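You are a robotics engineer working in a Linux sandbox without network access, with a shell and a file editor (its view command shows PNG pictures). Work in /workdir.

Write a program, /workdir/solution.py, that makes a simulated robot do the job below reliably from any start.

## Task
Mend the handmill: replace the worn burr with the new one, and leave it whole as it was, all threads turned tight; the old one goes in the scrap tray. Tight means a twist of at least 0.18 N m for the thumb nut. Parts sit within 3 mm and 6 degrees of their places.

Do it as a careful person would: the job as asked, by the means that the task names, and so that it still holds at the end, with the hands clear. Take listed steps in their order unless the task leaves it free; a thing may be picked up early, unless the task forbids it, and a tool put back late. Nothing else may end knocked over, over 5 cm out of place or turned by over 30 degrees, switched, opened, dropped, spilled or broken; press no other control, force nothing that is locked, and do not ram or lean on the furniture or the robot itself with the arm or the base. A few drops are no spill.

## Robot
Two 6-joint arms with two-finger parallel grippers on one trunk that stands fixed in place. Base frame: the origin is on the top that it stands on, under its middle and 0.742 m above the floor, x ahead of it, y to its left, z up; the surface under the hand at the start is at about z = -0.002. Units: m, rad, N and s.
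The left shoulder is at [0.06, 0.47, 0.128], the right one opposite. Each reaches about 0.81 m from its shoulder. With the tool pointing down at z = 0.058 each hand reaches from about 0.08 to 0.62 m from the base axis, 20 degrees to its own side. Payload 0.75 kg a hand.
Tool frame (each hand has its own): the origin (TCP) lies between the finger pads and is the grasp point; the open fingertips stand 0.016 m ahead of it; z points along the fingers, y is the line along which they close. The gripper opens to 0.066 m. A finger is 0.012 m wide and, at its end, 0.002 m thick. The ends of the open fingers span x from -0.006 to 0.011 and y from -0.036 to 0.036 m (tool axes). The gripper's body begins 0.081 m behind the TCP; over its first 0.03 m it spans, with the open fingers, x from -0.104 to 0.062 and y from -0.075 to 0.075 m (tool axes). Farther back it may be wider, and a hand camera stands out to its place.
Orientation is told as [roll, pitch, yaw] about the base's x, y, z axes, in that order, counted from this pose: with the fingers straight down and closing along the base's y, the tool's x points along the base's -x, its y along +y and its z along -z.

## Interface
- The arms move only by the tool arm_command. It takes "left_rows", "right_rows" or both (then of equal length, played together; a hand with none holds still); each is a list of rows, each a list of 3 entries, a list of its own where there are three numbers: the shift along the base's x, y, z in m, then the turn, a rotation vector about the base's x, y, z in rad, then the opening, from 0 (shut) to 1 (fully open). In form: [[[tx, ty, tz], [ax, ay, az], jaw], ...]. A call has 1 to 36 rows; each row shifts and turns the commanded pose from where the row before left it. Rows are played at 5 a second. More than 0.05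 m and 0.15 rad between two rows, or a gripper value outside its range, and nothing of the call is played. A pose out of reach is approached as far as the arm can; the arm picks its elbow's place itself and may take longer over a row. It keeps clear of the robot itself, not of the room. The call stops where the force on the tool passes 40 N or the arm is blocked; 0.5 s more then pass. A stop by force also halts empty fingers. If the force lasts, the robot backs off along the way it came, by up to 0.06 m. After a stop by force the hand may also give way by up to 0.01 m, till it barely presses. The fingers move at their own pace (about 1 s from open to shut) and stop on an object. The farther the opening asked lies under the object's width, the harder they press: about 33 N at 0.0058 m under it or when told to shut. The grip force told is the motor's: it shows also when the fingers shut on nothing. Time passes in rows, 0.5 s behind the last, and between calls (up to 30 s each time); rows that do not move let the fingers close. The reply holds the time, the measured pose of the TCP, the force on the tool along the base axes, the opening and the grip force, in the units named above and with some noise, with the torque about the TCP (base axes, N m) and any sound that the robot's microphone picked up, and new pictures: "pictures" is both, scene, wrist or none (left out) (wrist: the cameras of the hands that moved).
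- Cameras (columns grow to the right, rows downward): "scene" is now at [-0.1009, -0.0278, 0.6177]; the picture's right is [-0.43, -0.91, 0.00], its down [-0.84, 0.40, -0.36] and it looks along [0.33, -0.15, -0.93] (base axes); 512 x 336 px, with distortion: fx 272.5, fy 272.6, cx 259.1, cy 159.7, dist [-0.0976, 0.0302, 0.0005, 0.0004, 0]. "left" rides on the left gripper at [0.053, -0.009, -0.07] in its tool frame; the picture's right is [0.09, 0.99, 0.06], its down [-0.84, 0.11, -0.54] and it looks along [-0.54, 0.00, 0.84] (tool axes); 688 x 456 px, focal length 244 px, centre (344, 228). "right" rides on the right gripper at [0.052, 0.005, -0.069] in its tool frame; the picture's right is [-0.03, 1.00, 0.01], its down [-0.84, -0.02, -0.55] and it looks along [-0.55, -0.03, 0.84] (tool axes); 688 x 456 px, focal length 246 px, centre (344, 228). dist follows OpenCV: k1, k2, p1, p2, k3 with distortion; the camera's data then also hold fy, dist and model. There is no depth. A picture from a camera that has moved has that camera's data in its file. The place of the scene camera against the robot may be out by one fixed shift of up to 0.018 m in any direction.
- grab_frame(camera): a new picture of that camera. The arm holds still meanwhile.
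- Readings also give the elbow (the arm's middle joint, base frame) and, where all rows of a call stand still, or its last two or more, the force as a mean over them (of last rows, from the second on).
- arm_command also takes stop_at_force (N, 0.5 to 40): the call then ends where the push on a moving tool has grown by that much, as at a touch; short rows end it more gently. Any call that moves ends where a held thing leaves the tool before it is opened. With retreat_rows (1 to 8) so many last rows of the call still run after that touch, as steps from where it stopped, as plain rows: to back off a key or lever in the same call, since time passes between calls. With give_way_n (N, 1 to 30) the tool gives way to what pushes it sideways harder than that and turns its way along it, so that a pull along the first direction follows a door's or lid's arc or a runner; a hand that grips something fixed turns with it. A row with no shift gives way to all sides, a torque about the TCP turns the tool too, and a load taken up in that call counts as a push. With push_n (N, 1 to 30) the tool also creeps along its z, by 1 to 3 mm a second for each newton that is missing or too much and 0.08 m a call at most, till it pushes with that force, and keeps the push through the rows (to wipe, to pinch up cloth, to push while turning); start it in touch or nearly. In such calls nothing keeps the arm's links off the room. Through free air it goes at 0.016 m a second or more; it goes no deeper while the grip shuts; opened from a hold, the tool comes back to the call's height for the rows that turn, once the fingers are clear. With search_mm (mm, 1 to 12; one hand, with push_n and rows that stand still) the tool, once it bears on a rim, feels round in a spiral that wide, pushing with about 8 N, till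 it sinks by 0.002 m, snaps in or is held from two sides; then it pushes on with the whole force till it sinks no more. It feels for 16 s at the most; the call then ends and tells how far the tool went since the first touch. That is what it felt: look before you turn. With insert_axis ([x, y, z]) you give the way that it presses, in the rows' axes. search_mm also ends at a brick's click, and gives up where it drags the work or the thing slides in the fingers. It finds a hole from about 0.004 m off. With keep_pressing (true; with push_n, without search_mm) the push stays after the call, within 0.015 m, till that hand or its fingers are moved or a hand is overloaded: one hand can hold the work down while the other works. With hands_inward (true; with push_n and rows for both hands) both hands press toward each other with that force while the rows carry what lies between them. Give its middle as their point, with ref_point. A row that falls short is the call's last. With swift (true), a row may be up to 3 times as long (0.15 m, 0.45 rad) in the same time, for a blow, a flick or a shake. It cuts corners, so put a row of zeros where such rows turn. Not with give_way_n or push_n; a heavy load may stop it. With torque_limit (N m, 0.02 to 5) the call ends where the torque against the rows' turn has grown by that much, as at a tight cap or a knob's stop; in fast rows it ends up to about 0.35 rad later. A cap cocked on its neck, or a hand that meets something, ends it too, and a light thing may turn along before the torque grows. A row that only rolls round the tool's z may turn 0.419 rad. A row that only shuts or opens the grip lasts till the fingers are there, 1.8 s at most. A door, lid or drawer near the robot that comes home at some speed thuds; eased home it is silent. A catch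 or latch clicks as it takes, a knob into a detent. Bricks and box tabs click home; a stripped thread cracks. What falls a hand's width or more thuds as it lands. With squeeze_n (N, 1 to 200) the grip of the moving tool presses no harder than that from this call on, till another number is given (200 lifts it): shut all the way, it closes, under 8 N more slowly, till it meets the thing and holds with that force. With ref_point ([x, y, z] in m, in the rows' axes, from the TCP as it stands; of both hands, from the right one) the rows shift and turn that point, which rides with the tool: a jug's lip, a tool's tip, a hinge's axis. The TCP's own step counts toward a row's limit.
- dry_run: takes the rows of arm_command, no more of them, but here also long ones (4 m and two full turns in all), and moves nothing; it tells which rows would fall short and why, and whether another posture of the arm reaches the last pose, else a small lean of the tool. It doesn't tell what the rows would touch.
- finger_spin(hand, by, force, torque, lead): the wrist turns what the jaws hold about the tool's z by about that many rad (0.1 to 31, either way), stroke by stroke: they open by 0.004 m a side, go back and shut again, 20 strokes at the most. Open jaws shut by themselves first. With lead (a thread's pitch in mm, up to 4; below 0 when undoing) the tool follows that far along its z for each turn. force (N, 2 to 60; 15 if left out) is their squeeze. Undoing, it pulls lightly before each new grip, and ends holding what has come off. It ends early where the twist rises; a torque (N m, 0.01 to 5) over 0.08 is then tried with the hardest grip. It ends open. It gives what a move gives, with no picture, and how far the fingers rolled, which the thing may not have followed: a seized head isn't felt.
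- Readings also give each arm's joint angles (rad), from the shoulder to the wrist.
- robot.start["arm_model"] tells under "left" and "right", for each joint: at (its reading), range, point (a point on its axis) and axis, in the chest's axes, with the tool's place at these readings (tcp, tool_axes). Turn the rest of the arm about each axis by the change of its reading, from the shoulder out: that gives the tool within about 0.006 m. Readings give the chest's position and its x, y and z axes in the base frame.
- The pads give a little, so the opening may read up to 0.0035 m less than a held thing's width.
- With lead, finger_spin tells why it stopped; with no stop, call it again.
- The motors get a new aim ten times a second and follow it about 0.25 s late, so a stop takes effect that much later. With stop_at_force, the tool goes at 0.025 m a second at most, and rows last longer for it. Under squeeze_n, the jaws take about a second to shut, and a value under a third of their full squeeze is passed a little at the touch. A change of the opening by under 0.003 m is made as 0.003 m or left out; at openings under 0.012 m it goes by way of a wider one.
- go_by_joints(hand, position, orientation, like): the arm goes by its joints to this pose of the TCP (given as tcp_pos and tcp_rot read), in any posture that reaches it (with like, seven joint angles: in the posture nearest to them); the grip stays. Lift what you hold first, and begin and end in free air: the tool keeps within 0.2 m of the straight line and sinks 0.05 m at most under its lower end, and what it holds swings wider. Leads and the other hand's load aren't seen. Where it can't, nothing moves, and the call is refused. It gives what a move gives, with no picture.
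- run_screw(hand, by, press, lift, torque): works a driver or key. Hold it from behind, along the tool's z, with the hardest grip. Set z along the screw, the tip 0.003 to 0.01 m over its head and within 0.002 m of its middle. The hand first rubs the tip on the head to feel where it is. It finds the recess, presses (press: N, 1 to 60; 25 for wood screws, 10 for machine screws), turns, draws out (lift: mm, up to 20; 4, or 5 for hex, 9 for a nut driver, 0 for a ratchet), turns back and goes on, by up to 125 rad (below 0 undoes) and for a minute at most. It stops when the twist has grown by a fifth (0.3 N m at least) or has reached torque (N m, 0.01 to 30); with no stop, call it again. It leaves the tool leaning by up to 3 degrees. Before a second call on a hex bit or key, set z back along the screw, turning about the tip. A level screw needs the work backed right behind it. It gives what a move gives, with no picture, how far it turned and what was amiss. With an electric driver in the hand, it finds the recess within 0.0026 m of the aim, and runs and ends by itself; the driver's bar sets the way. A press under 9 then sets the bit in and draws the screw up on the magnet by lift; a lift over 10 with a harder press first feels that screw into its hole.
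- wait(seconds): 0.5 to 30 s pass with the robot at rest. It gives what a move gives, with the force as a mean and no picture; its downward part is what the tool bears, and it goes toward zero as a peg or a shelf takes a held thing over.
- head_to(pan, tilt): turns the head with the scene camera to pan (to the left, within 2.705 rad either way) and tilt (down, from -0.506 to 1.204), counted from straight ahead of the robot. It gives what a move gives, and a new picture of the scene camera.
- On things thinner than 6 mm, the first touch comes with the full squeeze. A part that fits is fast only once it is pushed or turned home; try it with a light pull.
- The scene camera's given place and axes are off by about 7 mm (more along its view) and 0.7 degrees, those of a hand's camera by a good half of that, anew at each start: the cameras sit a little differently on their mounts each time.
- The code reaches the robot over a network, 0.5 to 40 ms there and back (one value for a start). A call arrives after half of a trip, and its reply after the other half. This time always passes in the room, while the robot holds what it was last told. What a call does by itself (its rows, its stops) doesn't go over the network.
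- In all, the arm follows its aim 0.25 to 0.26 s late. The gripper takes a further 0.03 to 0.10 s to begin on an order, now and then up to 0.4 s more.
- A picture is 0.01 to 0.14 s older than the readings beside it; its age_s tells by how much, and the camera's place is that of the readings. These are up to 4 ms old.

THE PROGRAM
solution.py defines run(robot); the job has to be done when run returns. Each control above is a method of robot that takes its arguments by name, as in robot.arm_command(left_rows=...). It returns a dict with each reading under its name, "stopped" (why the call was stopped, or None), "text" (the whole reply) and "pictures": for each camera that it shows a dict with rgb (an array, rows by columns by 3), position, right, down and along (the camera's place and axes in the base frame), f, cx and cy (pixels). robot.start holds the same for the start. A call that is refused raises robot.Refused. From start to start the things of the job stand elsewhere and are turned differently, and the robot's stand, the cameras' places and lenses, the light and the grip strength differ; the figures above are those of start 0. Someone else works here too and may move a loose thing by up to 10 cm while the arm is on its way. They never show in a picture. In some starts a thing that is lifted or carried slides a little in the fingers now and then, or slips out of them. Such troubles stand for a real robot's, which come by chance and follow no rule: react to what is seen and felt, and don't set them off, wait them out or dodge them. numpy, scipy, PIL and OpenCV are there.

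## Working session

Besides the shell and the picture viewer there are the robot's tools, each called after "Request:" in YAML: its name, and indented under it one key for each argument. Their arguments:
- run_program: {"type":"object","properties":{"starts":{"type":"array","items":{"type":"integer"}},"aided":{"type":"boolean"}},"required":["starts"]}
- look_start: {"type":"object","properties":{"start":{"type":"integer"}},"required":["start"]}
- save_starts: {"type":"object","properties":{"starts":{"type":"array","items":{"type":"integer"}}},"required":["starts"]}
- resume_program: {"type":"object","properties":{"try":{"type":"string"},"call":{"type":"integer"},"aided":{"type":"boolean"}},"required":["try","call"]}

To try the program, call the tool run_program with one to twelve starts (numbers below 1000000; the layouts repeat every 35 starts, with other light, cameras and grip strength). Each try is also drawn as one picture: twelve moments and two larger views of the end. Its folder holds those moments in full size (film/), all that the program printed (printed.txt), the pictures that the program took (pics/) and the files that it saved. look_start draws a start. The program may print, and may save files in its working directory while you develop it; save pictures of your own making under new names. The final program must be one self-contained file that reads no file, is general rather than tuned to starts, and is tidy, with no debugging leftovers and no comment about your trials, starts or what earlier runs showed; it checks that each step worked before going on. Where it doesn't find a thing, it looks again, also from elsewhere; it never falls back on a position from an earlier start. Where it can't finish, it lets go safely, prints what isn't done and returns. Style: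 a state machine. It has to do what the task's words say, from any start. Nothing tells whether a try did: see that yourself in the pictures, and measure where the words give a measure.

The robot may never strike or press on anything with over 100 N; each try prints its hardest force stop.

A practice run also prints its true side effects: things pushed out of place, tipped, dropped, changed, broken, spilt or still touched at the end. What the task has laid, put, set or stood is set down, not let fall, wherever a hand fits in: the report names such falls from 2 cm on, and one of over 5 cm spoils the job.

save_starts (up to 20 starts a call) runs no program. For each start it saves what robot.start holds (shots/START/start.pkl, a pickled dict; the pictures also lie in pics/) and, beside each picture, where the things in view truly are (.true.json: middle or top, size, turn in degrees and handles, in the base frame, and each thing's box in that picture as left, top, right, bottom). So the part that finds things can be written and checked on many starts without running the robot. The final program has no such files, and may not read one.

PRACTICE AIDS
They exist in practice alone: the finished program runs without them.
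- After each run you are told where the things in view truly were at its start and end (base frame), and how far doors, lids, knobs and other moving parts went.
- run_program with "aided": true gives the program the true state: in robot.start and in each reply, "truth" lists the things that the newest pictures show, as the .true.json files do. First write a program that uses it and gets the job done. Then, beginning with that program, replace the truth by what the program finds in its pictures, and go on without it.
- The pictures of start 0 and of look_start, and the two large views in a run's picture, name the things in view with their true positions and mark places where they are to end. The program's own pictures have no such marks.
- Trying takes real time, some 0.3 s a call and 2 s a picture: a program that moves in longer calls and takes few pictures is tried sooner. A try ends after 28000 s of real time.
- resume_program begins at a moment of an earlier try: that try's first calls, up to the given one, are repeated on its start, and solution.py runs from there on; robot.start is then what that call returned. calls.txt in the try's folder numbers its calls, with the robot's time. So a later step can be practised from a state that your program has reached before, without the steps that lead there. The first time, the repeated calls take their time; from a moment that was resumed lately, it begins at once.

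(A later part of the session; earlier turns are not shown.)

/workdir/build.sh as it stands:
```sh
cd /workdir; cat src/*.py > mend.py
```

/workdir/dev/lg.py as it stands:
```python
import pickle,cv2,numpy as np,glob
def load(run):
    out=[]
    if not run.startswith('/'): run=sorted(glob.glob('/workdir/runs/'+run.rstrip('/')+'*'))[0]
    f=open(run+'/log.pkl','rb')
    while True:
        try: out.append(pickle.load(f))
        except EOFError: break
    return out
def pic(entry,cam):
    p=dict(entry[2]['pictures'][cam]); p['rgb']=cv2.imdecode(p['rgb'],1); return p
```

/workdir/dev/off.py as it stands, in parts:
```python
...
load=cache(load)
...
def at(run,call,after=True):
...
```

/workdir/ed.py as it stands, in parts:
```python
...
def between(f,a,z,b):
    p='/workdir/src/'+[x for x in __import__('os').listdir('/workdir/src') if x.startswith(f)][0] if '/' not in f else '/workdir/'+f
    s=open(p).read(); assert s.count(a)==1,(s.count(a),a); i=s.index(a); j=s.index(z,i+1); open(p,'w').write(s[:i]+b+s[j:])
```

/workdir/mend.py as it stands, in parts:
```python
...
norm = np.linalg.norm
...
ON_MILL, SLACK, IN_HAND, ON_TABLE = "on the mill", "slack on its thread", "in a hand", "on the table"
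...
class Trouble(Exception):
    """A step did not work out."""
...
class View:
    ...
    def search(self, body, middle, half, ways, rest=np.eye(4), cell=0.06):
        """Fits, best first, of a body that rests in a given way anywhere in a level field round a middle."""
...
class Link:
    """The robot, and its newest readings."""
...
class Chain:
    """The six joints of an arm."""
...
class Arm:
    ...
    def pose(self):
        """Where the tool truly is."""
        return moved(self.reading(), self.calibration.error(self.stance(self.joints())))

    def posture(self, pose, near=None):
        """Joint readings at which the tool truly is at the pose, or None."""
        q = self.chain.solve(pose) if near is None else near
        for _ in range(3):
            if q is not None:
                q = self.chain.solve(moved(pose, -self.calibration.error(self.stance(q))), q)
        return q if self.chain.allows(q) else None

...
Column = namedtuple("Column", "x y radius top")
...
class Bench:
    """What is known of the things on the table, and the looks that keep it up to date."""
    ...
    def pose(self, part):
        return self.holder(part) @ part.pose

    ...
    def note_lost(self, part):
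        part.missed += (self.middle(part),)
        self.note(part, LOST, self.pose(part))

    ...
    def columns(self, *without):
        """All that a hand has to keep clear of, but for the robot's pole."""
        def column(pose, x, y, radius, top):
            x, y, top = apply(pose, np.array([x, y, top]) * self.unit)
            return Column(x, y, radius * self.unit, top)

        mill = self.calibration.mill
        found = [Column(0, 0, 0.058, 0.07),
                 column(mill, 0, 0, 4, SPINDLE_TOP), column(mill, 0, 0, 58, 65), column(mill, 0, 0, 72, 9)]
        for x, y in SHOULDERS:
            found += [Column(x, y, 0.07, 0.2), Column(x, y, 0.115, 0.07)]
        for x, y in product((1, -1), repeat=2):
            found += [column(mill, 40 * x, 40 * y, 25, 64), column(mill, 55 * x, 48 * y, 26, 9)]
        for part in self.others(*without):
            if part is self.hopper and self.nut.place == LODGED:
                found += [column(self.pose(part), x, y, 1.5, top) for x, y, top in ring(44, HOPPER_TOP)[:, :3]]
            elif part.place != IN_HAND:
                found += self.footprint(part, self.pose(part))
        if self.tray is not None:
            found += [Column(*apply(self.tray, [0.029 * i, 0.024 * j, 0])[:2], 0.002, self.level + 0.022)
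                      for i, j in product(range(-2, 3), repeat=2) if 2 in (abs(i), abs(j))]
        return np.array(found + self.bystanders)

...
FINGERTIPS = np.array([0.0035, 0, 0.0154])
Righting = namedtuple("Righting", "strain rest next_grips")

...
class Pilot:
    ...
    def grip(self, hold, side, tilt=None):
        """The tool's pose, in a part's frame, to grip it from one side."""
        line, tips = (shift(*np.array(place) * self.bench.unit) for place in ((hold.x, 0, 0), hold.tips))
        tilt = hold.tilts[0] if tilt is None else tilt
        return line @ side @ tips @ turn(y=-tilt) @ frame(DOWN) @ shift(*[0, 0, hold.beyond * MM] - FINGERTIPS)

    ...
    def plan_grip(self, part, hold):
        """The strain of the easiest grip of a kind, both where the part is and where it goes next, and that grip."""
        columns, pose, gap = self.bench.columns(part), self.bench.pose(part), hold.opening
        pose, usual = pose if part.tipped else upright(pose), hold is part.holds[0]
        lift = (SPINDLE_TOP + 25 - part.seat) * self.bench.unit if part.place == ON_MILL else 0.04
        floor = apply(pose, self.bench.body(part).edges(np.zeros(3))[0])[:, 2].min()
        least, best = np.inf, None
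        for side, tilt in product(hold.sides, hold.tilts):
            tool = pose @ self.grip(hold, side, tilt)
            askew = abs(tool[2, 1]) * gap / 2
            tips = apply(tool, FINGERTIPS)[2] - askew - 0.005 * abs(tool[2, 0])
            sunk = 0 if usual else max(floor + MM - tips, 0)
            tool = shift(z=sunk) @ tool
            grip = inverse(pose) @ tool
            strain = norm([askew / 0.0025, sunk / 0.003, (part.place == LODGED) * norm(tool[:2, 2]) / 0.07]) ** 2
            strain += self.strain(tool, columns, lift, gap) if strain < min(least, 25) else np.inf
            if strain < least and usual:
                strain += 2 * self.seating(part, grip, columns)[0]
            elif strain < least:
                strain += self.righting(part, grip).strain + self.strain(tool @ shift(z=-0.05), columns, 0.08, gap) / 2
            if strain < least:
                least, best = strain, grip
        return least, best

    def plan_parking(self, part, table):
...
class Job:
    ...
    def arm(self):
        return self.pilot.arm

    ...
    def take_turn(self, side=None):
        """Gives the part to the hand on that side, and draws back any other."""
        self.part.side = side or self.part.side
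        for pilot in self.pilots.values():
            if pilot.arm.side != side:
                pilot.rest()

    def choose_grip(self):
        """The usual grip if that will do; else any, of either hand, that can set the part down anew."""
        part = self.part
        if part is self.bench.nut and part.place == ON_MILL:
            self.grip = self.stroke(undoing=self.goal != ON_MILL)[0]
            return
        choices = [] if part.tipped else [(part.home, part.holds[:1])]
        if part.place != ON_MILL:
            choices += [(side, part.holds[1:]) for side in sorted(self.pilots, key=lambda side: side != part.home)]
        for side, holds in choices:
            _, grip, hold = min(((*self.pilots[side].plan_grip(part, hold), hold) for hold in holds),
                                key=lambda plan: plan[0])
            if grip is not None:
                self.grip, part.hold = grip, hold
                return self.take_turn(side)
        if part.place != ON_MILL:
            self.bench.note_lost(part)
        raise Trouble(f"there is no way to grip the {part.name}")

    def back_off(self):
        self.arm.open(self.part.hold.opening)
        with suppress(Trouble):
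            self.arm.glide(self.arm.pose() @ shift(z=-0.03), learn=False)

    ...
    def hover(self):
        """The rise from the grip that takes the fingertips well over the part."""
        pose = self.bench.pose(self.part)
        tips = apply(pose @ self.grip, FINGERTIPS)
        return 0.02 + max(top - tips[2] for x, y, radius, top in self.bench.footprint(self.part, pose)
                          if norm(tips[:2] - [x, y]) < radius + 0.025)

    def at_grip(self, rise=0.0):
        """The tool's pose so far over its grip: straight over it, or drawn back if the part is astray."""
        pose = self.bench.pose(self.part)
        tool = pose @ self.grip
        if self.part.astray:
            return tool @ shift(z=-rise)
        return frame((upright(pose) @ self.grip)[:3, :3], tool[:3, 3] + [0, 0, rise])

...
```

View /workdir/runs/042_start125/film.png

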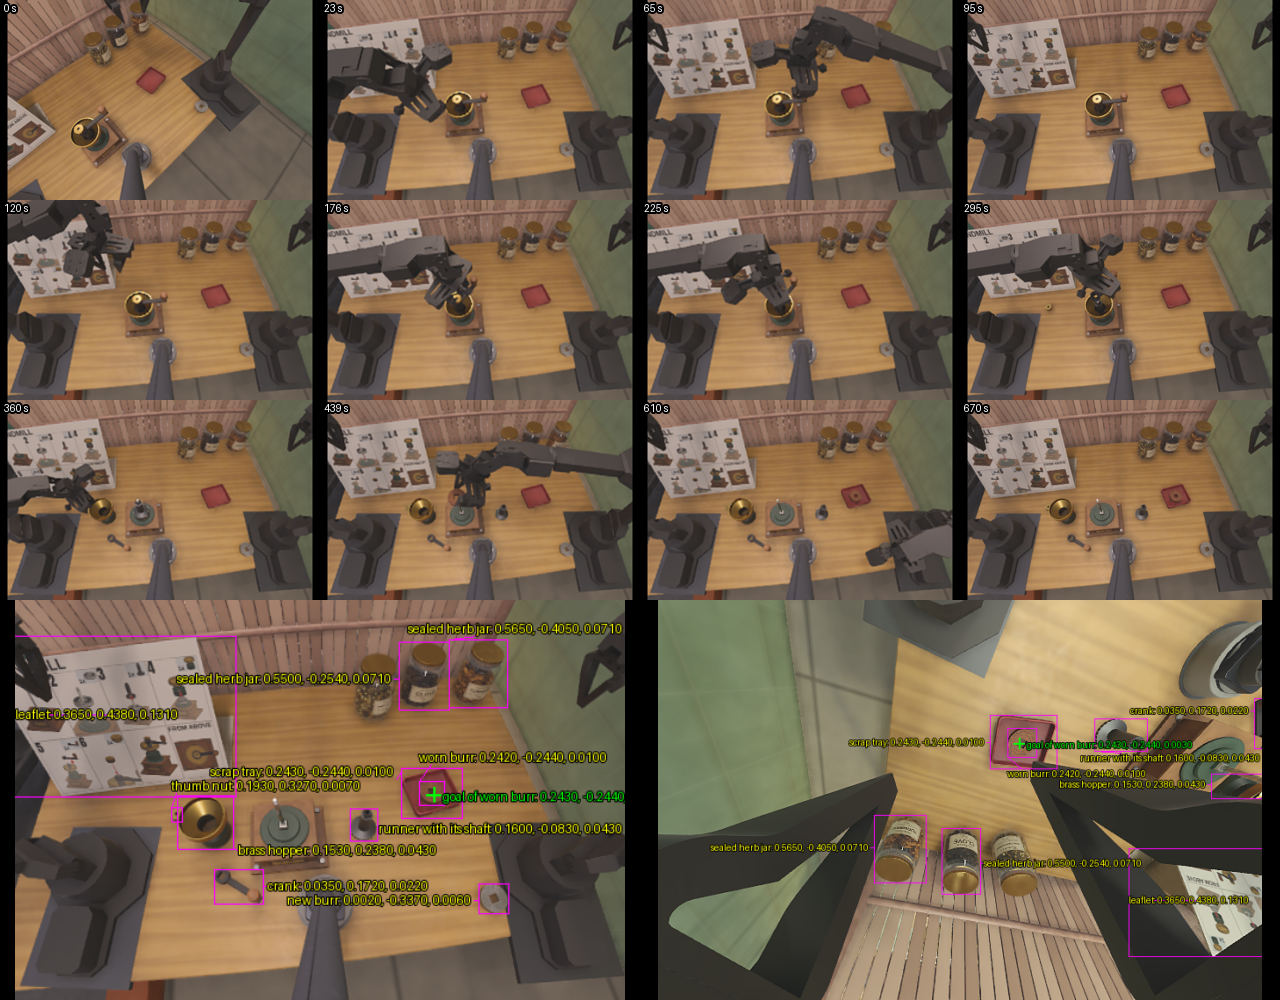

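```bash
cd /workdir/dev && export OMP_NUM_THREADS=1; cat > /tmp/m2.py <<'E'
import sys; sys.path.insert(0,'/workdir/dev')
from off import *
np.set_printoptions(precision=3,suppress=True,linewidth=200)
for run,calls in (('042_start125',range(250,275)),('031_start20',range(243,266))):
    L=load(run)
    for n in calls:
        name,k,r=L[n][:3]
        if name=='arm_command': print(n,len(k['right_rows']),np.sum([x[0] for x in k['right_rows']],0),np.array(r['right_tcp_pos']),np.array(r['right_tcp_rot']),np.array(r['right_joint angles'])[Chain.JOINTS],r['right_finger_gap'],'OUT' if 'out of reach' in r['text'] else '')
job,b,v=at('042_start125',254); print(job.at_grip(job.hover()),job.at_grip(),job.arm.chain.limits.T, job.arm.chain.points)
print(load('042_start125')[254][2]['text'])
E
python3 /tmp/m2.py
```

```text
250 2 [0. 0. 0.] [-0.013 -0.329  0.117] [ 0.019 -0.695 -0.536] [ 2.313 -0.124  2.265 -0.206  1.665  2.892] 0.0659 
251 2 [0.002 0.    0.001] [-0.014 -0.329  0.119] [ 0.026 -0.672 -0.545] [ 2.309 -0.14   2.265 -0.204  1.66   2.894] 0.0659 
252 36 [ 0.019 -0.017 -0.006] [ 0.005 -0.343  0.116] [-0.026  0.648  1.805] [ 1.918 -0.182  2.311  0.042  1.66   0.094] 0.0659 
253 35 [0.003 0.005 0.005] [ 0.007 -0.338  0.12 ] [ 0.019 -0.676 -2.126] [ 1.531 -0.246  2.37   0.295  1.632 -2.71 ] 0.0659 
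254 16 [-0.002 -0.002 -0.076] [ 0.007 -0.339  0.107] [ 0.018 -0.679 -2.123] [ 1.531 -0.218  2.395  0.295  1.585 -2.73 ] 0.0659 OUT
255 2 [0. 0. 0.] [ 0.007 -0.339  0.107] [ 0.018 -0.679 -2.123] [ 1.531 -0.218  2.395  0.295  1.585 -2.73 ] 0.0659 
256 6 [0.011 0.019 0.024] [ 0.016 -0.326  0.129] [ 0.011 -0.7   -2.098] [ 1.497 -0.201  2.304  0.278  1.684 -2.754] 0.0659 
257 2 [0. 0. 0.] [ 0.016 -0.326  0.129] [ 0.011 -0.7   -2.098] [ 1.497 -0.199  2.304  0.278  1.684 -2.754] 0.0659 
258 36 [-0.005 -0.028 -0.012] [ 0.012 -0.348  0.118] [-0.082  0.628  1.857] [ 1.97  -0.22   2.335 -0.016  1.66   0.089] 0.0659 
259 33 [-0.009  0.008  0.003] [ 0.003 -0.342  0.12 ] [-0.037 -0.693 -0.22 ] [ 2.405 -0.232  2.363 -0.288  1.646  2.71 ] 0.0659 
260 16 [ 0.002  0.    -0.077] [ 0.002 -0.341  0.107] [-0.039 -0.695 -0.216] [ 2.403 -0.197  2.384 -0.288  1.595  2.724] 0.0659 OUT
261 2 [0. 0. 0.] [ 0.002 -0.341  0.107] [-0.039 -0.695 -0.218] [ 2.403 -0.197  2.384 -0.288  1.595  2.724] 0.0659 
262 6 [-0.02   0.007  0.023] [-0.013 -0.336  0.128] [-0.04  -0.709 -0.227] [ 2.428 -0.183  2.295 -0.272  1.688  2.731] 0.0659 
263 2 [0. 0. 0.] [-0.013 -0.336  0.128] [-0.04  -0.709 -0.227] [ 2.428 -0.183  2.295 -0.272  1.688  2.731] 0.0659 
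264 36 [ 0.022 -0.011 -0.01 ] [ 0.004 -0.345  0.118] [-0.005  0.646  2.088] [ 2.04  -0.192  2.311 -0.033  1.669 -0.04 ] 0.0659 
265 35 [0.003 0.008 0.002] [ 0.007 -0.337  0.12 ] [ 0.016 -0.679 -1.862] [ 1.649 -0.197  2.323  0.215  1.662 -2.831] 0.0659 
266 16 [-0.002 -0.002 -0.077] [ 0.007 -0.338  0.099] [ 0.016 -0.689 -1.861] [ 1.648 -0.143  2.36   0.215  1.583 -2.852] 0.0659 OUT
267 2 [0. 0. 0.] [ 0.007 -0.337  0.099] [ 0.016 -0.689 -1.861] [ 1.648 -0.141  2.36   0.215  1.583 -2.852] 0.0659 
268 6 [0.005 0.02  0.023] [ 0.01  -0.322  0.12 ] [ 0.012 -0.703 -1.838] [ 1.635 -0.127  2.265  0.202  1.681 -2.862] 0.0659 
269 2 [0. 0. 0.] [ 0.011 -0.322  0.12 ] [ 0.014 -0.703 -1.839] [ 1.634 -0.127  2.265  0.201  1.681 -2.862] 0.0659 
270 2 [-0.002 -0.003  0.002] [ 0.011 -0.322  0.12 ] [ 0.009 -0.705 -1.829] [ 1.637 -0.127  2.265  0.201  1.682 -2.869] 0.0659 
271 36 [-0.003 -0.018 -0.005] [ 0.007 -0.338  0.117] [0.173 0.643 2.203] [ 1.936 -0.161  2.29   0.01   1.676 -0.213] 0.0659 
272 36 [-0.004 -0.002  0.003] [ 0.002 -0.34   0.12 ] [-0.023 -0.682 -0.479] [ 2.288 -0.195  2.325 -0.213  1.663  2.826] 0.0659 
273 2 [-0.  0.  0.] [ 0.002 -0.34   0.12 ] [-0.014 -0.683 -0.494] [ 2.288 -0.195  2.325 -0.213  1.663  2.836] 0.0659 
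274 16 [ 0.002 -0.    -0.077] [ 0.003 -0.34   0.101] [-0.014 -0.689 -0.494] [ 2.286 -0.147  2.356 -0.213  1.592  2.854] 0.0659 OUT
244 2 [0. 0. 0.] [ 0.227 -0.277  0.124] [ 0.016 -0.131  1.04 ] [ 0.824 -0.361  2.299  0.049  1.082 -0.239] 0.066 
245 36 [-0.197 -0.036 -0.024] [ 0.032 -0.312  0.103] [ 0.272 -0.499 -2.506] [ 1.517 -0.183  2.323  0.185  1.536 -2.388] 0.066 
246 13 [-0.026 -0.024  0.005] [ 0.005 -0.335  0.108] [ 0.033 -0.7   -1.86 ] [ 1.665 -0.145  2.33   0.211  1.627 -2.833] 0.066 
247 5 [ 0.    -0.001 -0.059] [ 0.004 -0.337  0.053] [ 0.017 -0.683 -1.859] [ 1.663 -0.019  2.421  0.223  1.396 -2.882] 0.066 OUT
248 2 [0. 0. 0.] [ 0.004 -0.337  0.053] [ 0.017 -0.683 -1.859] [ 1.663 -0.019  2.421  0.223  1.396 -2.882] 0.066 
249 6 [0.006 0.02  0.022] [ 0.01  -0.323  0.071] [ 0.003 -0.67  -1.847] [ 1.634 -0.044  2.358  0.206  1.471 -2.894] 0.066 
250 2 [0. 0. 0.] [ 0.01  -0.322  0.071] [ 0.003 -0.67  -1.847] [ 1.634 -0.044  2.354  0.204  1.475 -2.894] 0.066 
251 4 [ 0.001 -0.004  0.032] [ 0.01  -0.327  0.103] [-0.014 -0.656 -1.822] [ 1.634 -0.145  2.328  0.204  1.587 -2.885] 0.066 
252 3 [-0.007 -0.014  0.003] [ 0.005 -0.334  0.11 ] [-0.009 -0.676 -1.839] [ 1.649 -0.168  2.335  0.223  1.616 -2.855] 0.066 
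253 6 [-0.    -0.003 -0.063] [ 0.004 -0.337  0.062] [-0.005 -0.686 -1.833] [ 1.658 -0.045  2.412  0.225  1.433 -2.899] 0.066 OUT
254 2 [0. 0. 0.] [ 0.004 -0.338  0.061] [-0.005 -0.686 -1.834] [ 1.658 -0.045  2.414  0.225  1.429 -2.899] 0.066 
255 6 [0.005 0.02  0.024] [ 0.008 -0.321  0.081] [ 0.007 -0.688 -1.845] [ 1.642 -0.051  2.33   0.209  1.524 -2.882] 0.066 
256 2 [0. 0. 0.] [ 0.008 -0.321  0.081] [ 0.007 -0.686 -1.843] [ 1.642 -0.051  2.328  0.209  1.524 -2.882] 0.066 
257 3 [-0.002 -0.002  0.024] [ 0.008 -0.323  0.104] [ 0.012 -0.694 -1.85 ] [ 1.642 -0.105  2.299  0.211  1.613 -2.859] 0.066 
258 3 [-0.004 -0.017  0.002] [ 0.004 -0.335  0.109] [ 0.007 -0.684 -1.847] [ 1.662 -0.162  2.334  0.222  1.62  -2.841] 0.066 
259 6 [ 0.001 -0.001 -0.063] [ 0.003 -0.335  0.048] [ 0.005 -0.686 -1.847] [ 1.66   0.002  2.419  0.229  1.381 -2.899] 0.066 
261 4 [ 0.001 -0.001 -0.015] [ 0.004 -0.337  0.033] [-0.002 -0.687 -1.831] [ 1.66   0.044  2.44   0.229  1.319 -2.925] 0.066 
262 3 [-0.001  0.    -0.007] [ 0.004 -0.337  0.025] [ 0.003 -0.686 -1.841] [ 1.66   0.072  2.443  0.229  1.286 -2.925] 0.066 
264 3 [ 0.    -0.    -0.007] [ 0.005 -0.337  0.02 ] [ 0.002 -0.688 -1.835] [ 1.66   0.089  2.45   0.229  1.267 -2.936] 0.066 
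265 2 [0. 0. 0.] [ 0.005 -0.338  0.019] [ 0.004 -0.689 -1.833] [ 1.658  0.093  2.45   0.227  1.265 -2.937] 0.0548 
[[ 0.38   0.872 -0.307  0.006]
 [ 0.678 -0.489 -0.549 -0.337]
 [-0.629  0.    -0.778  0.046]
 [ 0.     0.     0.     1.   ]] [[ 0.38   0.872 -0.307  0.006]
 [ 0.678 -0.489 -0.549 -0.337]
 [-0.629  0.    -0.778  0.019]
 [ 0.     0.     0.     1.   ]] [[-2.984 -1.745  0.45  -1.6    0.25  -2.984]
 [ 2.984  1.152  3.037  1.6    2.129  2.984]] [[ 0.06  -0.47   0.08 ]
 [ 0.06  -0.47   0.128]
 [ 0.09  -0.435  0.43 ]
 [ 0.212 -0.295  0.506]
 [ 0.273 -0.226  0.544]
 [ 0.272 -0.227  0.439]]
clock: 514.3
left_tcp_pos: [0.2288, 0.3812, 0.349]
left_tcp_rot: [0.011, 0.0, -0.452]
left_ft_force: [-2.0, 0.0, -3.2]
left_moment: [0.03, -0.09, 0.06]
left_finger_gap: 0.0199
left_grasp_force: 0.1
left_joint angles: [0.494, -0.466, 0.0, 1.604, -0.01, 2.005, 0.037]
left_elbow: [-0.012, 0.5091, 0.4232]
right_tcp_pos: [0.0071, -0.3393, 0.1073]
right_tcp_rot: [0.018, -0.679, -2.123]
right_ft_force: [1.0, 0.5, 2.3]
right_moment: [-0.07, -0.03, -0.04]
right_finger_gap: 0.0659
right_grasp_force: 0.1
right_joint angles: [1.531, -0.218, 0.0, 2.395, 0.295, 1.585, -2.73]
right_elbow: [0.06, -0.4769, 0.4339]
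right hand out of reach, approached as far as the arm can: row 4 (row 4: the arm would meet the robot's body; short by 0.005 m and 0.0 rad)
right joints allow a turn about the tool's z of: [5.76, -0.175]
chest position: [-0.0, 0.0, 0.1281]
chest axes: [[1.0, 0.0, 0.0], [0.0, 1.0, 0.0], [0.0, 0.0, 1.0]]
head pan, tilt: [0.0, 1.121]
```

```bash
cd /workdir && grep -n "APPROACH new" runs/042_start125/trace.txt | head -2; cat > solution.py <<'E'
import sys; sys.path.insert(0,'/workdir')
from mend import *
import re
def run(robot):
    b=Bench.__new__(Bench); link=Link(robot); r=robot.start
    p=np.array(r['right_tcp_pos']); S=np.array([.06,-.47]); u=np.r_[(p[:2]-S)/norm(p[:2]-S),0]; r0=norm(p[:2]-S)
    print(p,r0,r['right_tcp_rot'])
    first=True
    for dyaw in (0.35,0,-0.5,-1.0,-1.6,-2.3):
        o=[]
        for z in (.2,.16,.13,.11,.09,.07,.05,.035,.02):
            rows=[[(u*(.2-r0)).tolist(),[0,0,0],1.],[[0,0,z-p[2]],[0,0,dyaw],1.]]+[[(-.003*u).tolist(),[0,0,0],1.]]*34
            t=robot.dry_run(right_rows=rows)['text']
            if first: print(t[:500]); first=False
            m=re.search(r'rows? (\d+)',t)
            o.append(f'{z}:{200-3*(int(m[1])-2) if m else None}')
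        print(dyaw,*o)
E
```

```text
203:244 APPROACH new burr clock 480.8 cpu 77 wall 663
207:249 APPROACH new burr clock 495.6 cpu 77 wall 671
```

Request:
resume_program:
  try: "042_start125"
  call: 253

```text
start 125: the program ran to its end; ended at 513 s after 54 calls; force stops 0; side effects: none; picture: runs/043_start125/film.png
truly, at the start (base frame, m): new burr middle [0.002, -0.337, 0.006], turned 106.0 degrees; runner with its shaft middle [0.136, 0.077, 0.134], turned -84.0 degrees; brass hopper middle [0.136, 0.077, 0.114], turned -84.0 degrees; crank middle [0.14, 0.036, 0.189], turned -84.0 degrees; thumb nut middle [0.136, 0.077, 0.187], turned -84.0 degrees; scrap tray top [0.243, -0.244, 0.003], turned -74.0 degrees; leaflet middle [0.365, 0.438, 0.131], turned -84.0 degrees; scrap tray middle [0.243, -0.244, 0.01], turned -74.0 degrees; sealed herb jar middle [0.506, -0.127, 0.071], turned -46.0 degrees; sealed herb jar middle [0.55, -0.254, 0.071], turned -79.0 degrees; sealed herb jar middle [0.565, -0.405, 0.071], turned -79.0 degrees
truly, at the end (base frame, m): new burr middle [0.002, -0.337, 0.006], turned 106.0 degrees; runner with its shaft middle [0.16, -0.083, 0.043], turned -79.0 degrees; brass hopper middle [0.153, 0.238, 0.043], turned -61.0 degrees; crank middle [0.035, 0.172, 0.022], turned -120.0 degrees; thumb nut middle [0.193, 0.327, 0.007], turned -149.0 degrees; worn burr middle [0.242, -0.244, 0.01], turned 0.0 degrees; scrap tray top [0.243, -0.244, 0.003], turned -74.0 degrees; scrap tray middle [0.243, -0.244, 0.01], turned -74.0 degrees; leaflet middle [0.365, 0.438, 0.131], turned -84.0 degrees
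[ 0.0071 -0.3384  0.12  ] 0.1418343047361956 [0.019, -0.675, -2.126]
every row is in reach
0.35 0.2:None 0.16:None 0.13:None 0.11:None 0.09:137 0.07:137 0.05:137 0.035:134 0.02:128
0 0.2:None 0.16:None 0.13:None 0.11:98 0.09:146 0.07:146 0.05:146 0.035:143 0.02:143
-0.5 0.2:None 0.16:None 0.13:None 0.11:101 0.09:149 0.07:155 0.05:164 0.035:164 0.02:164
-1.0 0.2:None 0.16:None 0.13:104 0.11:110 0.09:155 0.07:176 0.05:179 0.035:194 0.02:194
-1.6 0.2:None 0.16:116 0.13:131 0.11:140 0.09:149 0.07:176 0.05:188 0.035:200 0.02:200
-2.3 0.2:125 0.16:125 0.13:125 0.11:131 0.09:146 0.07:161 0.05:200 0.035:200 0.02:200
```

```bash
cd /workdir && export OMP_NUM_THREADS=1 && python3 - <<'E'
import sys; sys.path.insert(0,'/workdir'); from ed import *
between('f','''        choices = [] if part.tipped''','''    def back_off(self):''','''        choices = [] if part.tipped else [(part.home, part.holds[:1])]
        if part.place != ON_MILL:
            choices += [(side, part.holds[1:]) for side in sorted(self.pilots, key=lambda side: side != part.home)]
        best = Plan(np.inf, None, None, None)
        for side, holds in choices:
            if best.strain > 100:
                best = min(best, *(self.pilots[side].plan_grip(part, hold) for hold in holds), key=lambda plan: plan.strain)
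        if best.grip is None:
            if part.place != ON_MILL:
                self.bench.note_lost(part)
            raise Trouble(f"there is no way to grip the {part.name}")
        self.grip, part.hold = best.grip, best.hold
        self.take_turn(best.side)

''')
sub('f',"""                best = min(best, *(self.pilots[side].plan_grip(part, hold) for hold in holds), key=lambda plan: plan.strain)
""","""                plans = [self.pilots[side].plan_grip(part, hold) for hold in holds]
                best = min(best, *plans, key=lambda plan: plan.strain)
""")
sub('e','''Righting = namedtuple''','''Plan = namedtuple("Plan", "strain side hold grip")
Righting = namedtuple''')
sub('e','''        """The strain of the easiest grip of a kind, both where the part is and where it goes next, and that grip."""''','''        """The grip of a kind that is easiest, both where the part is and where it goes next."""''')
sub('e',"        return least, best\n","        return Plan(least, self.arm.side, hold, best)\n")
sub('e',"Column(x, y, 0.115, 0.07)","Column(x, y, 0.12, 0.08)")
E
sh build.sh; cat > /tmp/m3.py <<'E'
import sys; sys.path.insert(0,'/workdir/dev')
from off import *
np.set_printoptions(precision=3,suppress=True,linewidth=200)
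for n in (244,249,256):
    job,b,v=at('042_start125',n); job.part,job.goal=job.moves[0]; p=job.pilots['right']
    for h in b.new.holds:
        pl=p.plan_grip(b.new,h); print(n,len(p.shunned),pl.strain,pl.grip is not None and p.arm.posture(b.pose(b.new)@pl.grip))
E
python3 /tmp/m3.py; grep -n "plan_grip" dev/*.py | cut -c1-160
```

```text
244 0 29.151387213586048 [ 2.283  0.092  2.455 -0.223  1.265  2.949]
244 0 10.304988225935004 [ 2.033  0.093  2.429 -0.043  1.23  -0.033]
249 1 42.00106914499906 [ 1.663  0.087  2.455  0.224  1.262 -2.927]
249 1 10.304988225935004 [ 2.033  0.093  2.429 -0.043  1.23  -0.033]
256 2 103.11717364002257 [ 1.663  0.087  2.455  0.224  1.262 -2.927]
256 2 10.304988225935004 [ 2.033  0.093  2.429 -0.043  1.23  -0.033]
```

```bash
cd /workdir; wc -l src/*.py mend.py; cat build.sh
```

```text
   265 src/a_geom.py
   118 src/b_parts.py
   256 src/c_view.py
   289 src/d_arm.py
   569 src/e_bench.py
   516 src/f_job.py
  2013 mend.py
  4026 total
cd /workdir; cat src/*.py > mend.py
```

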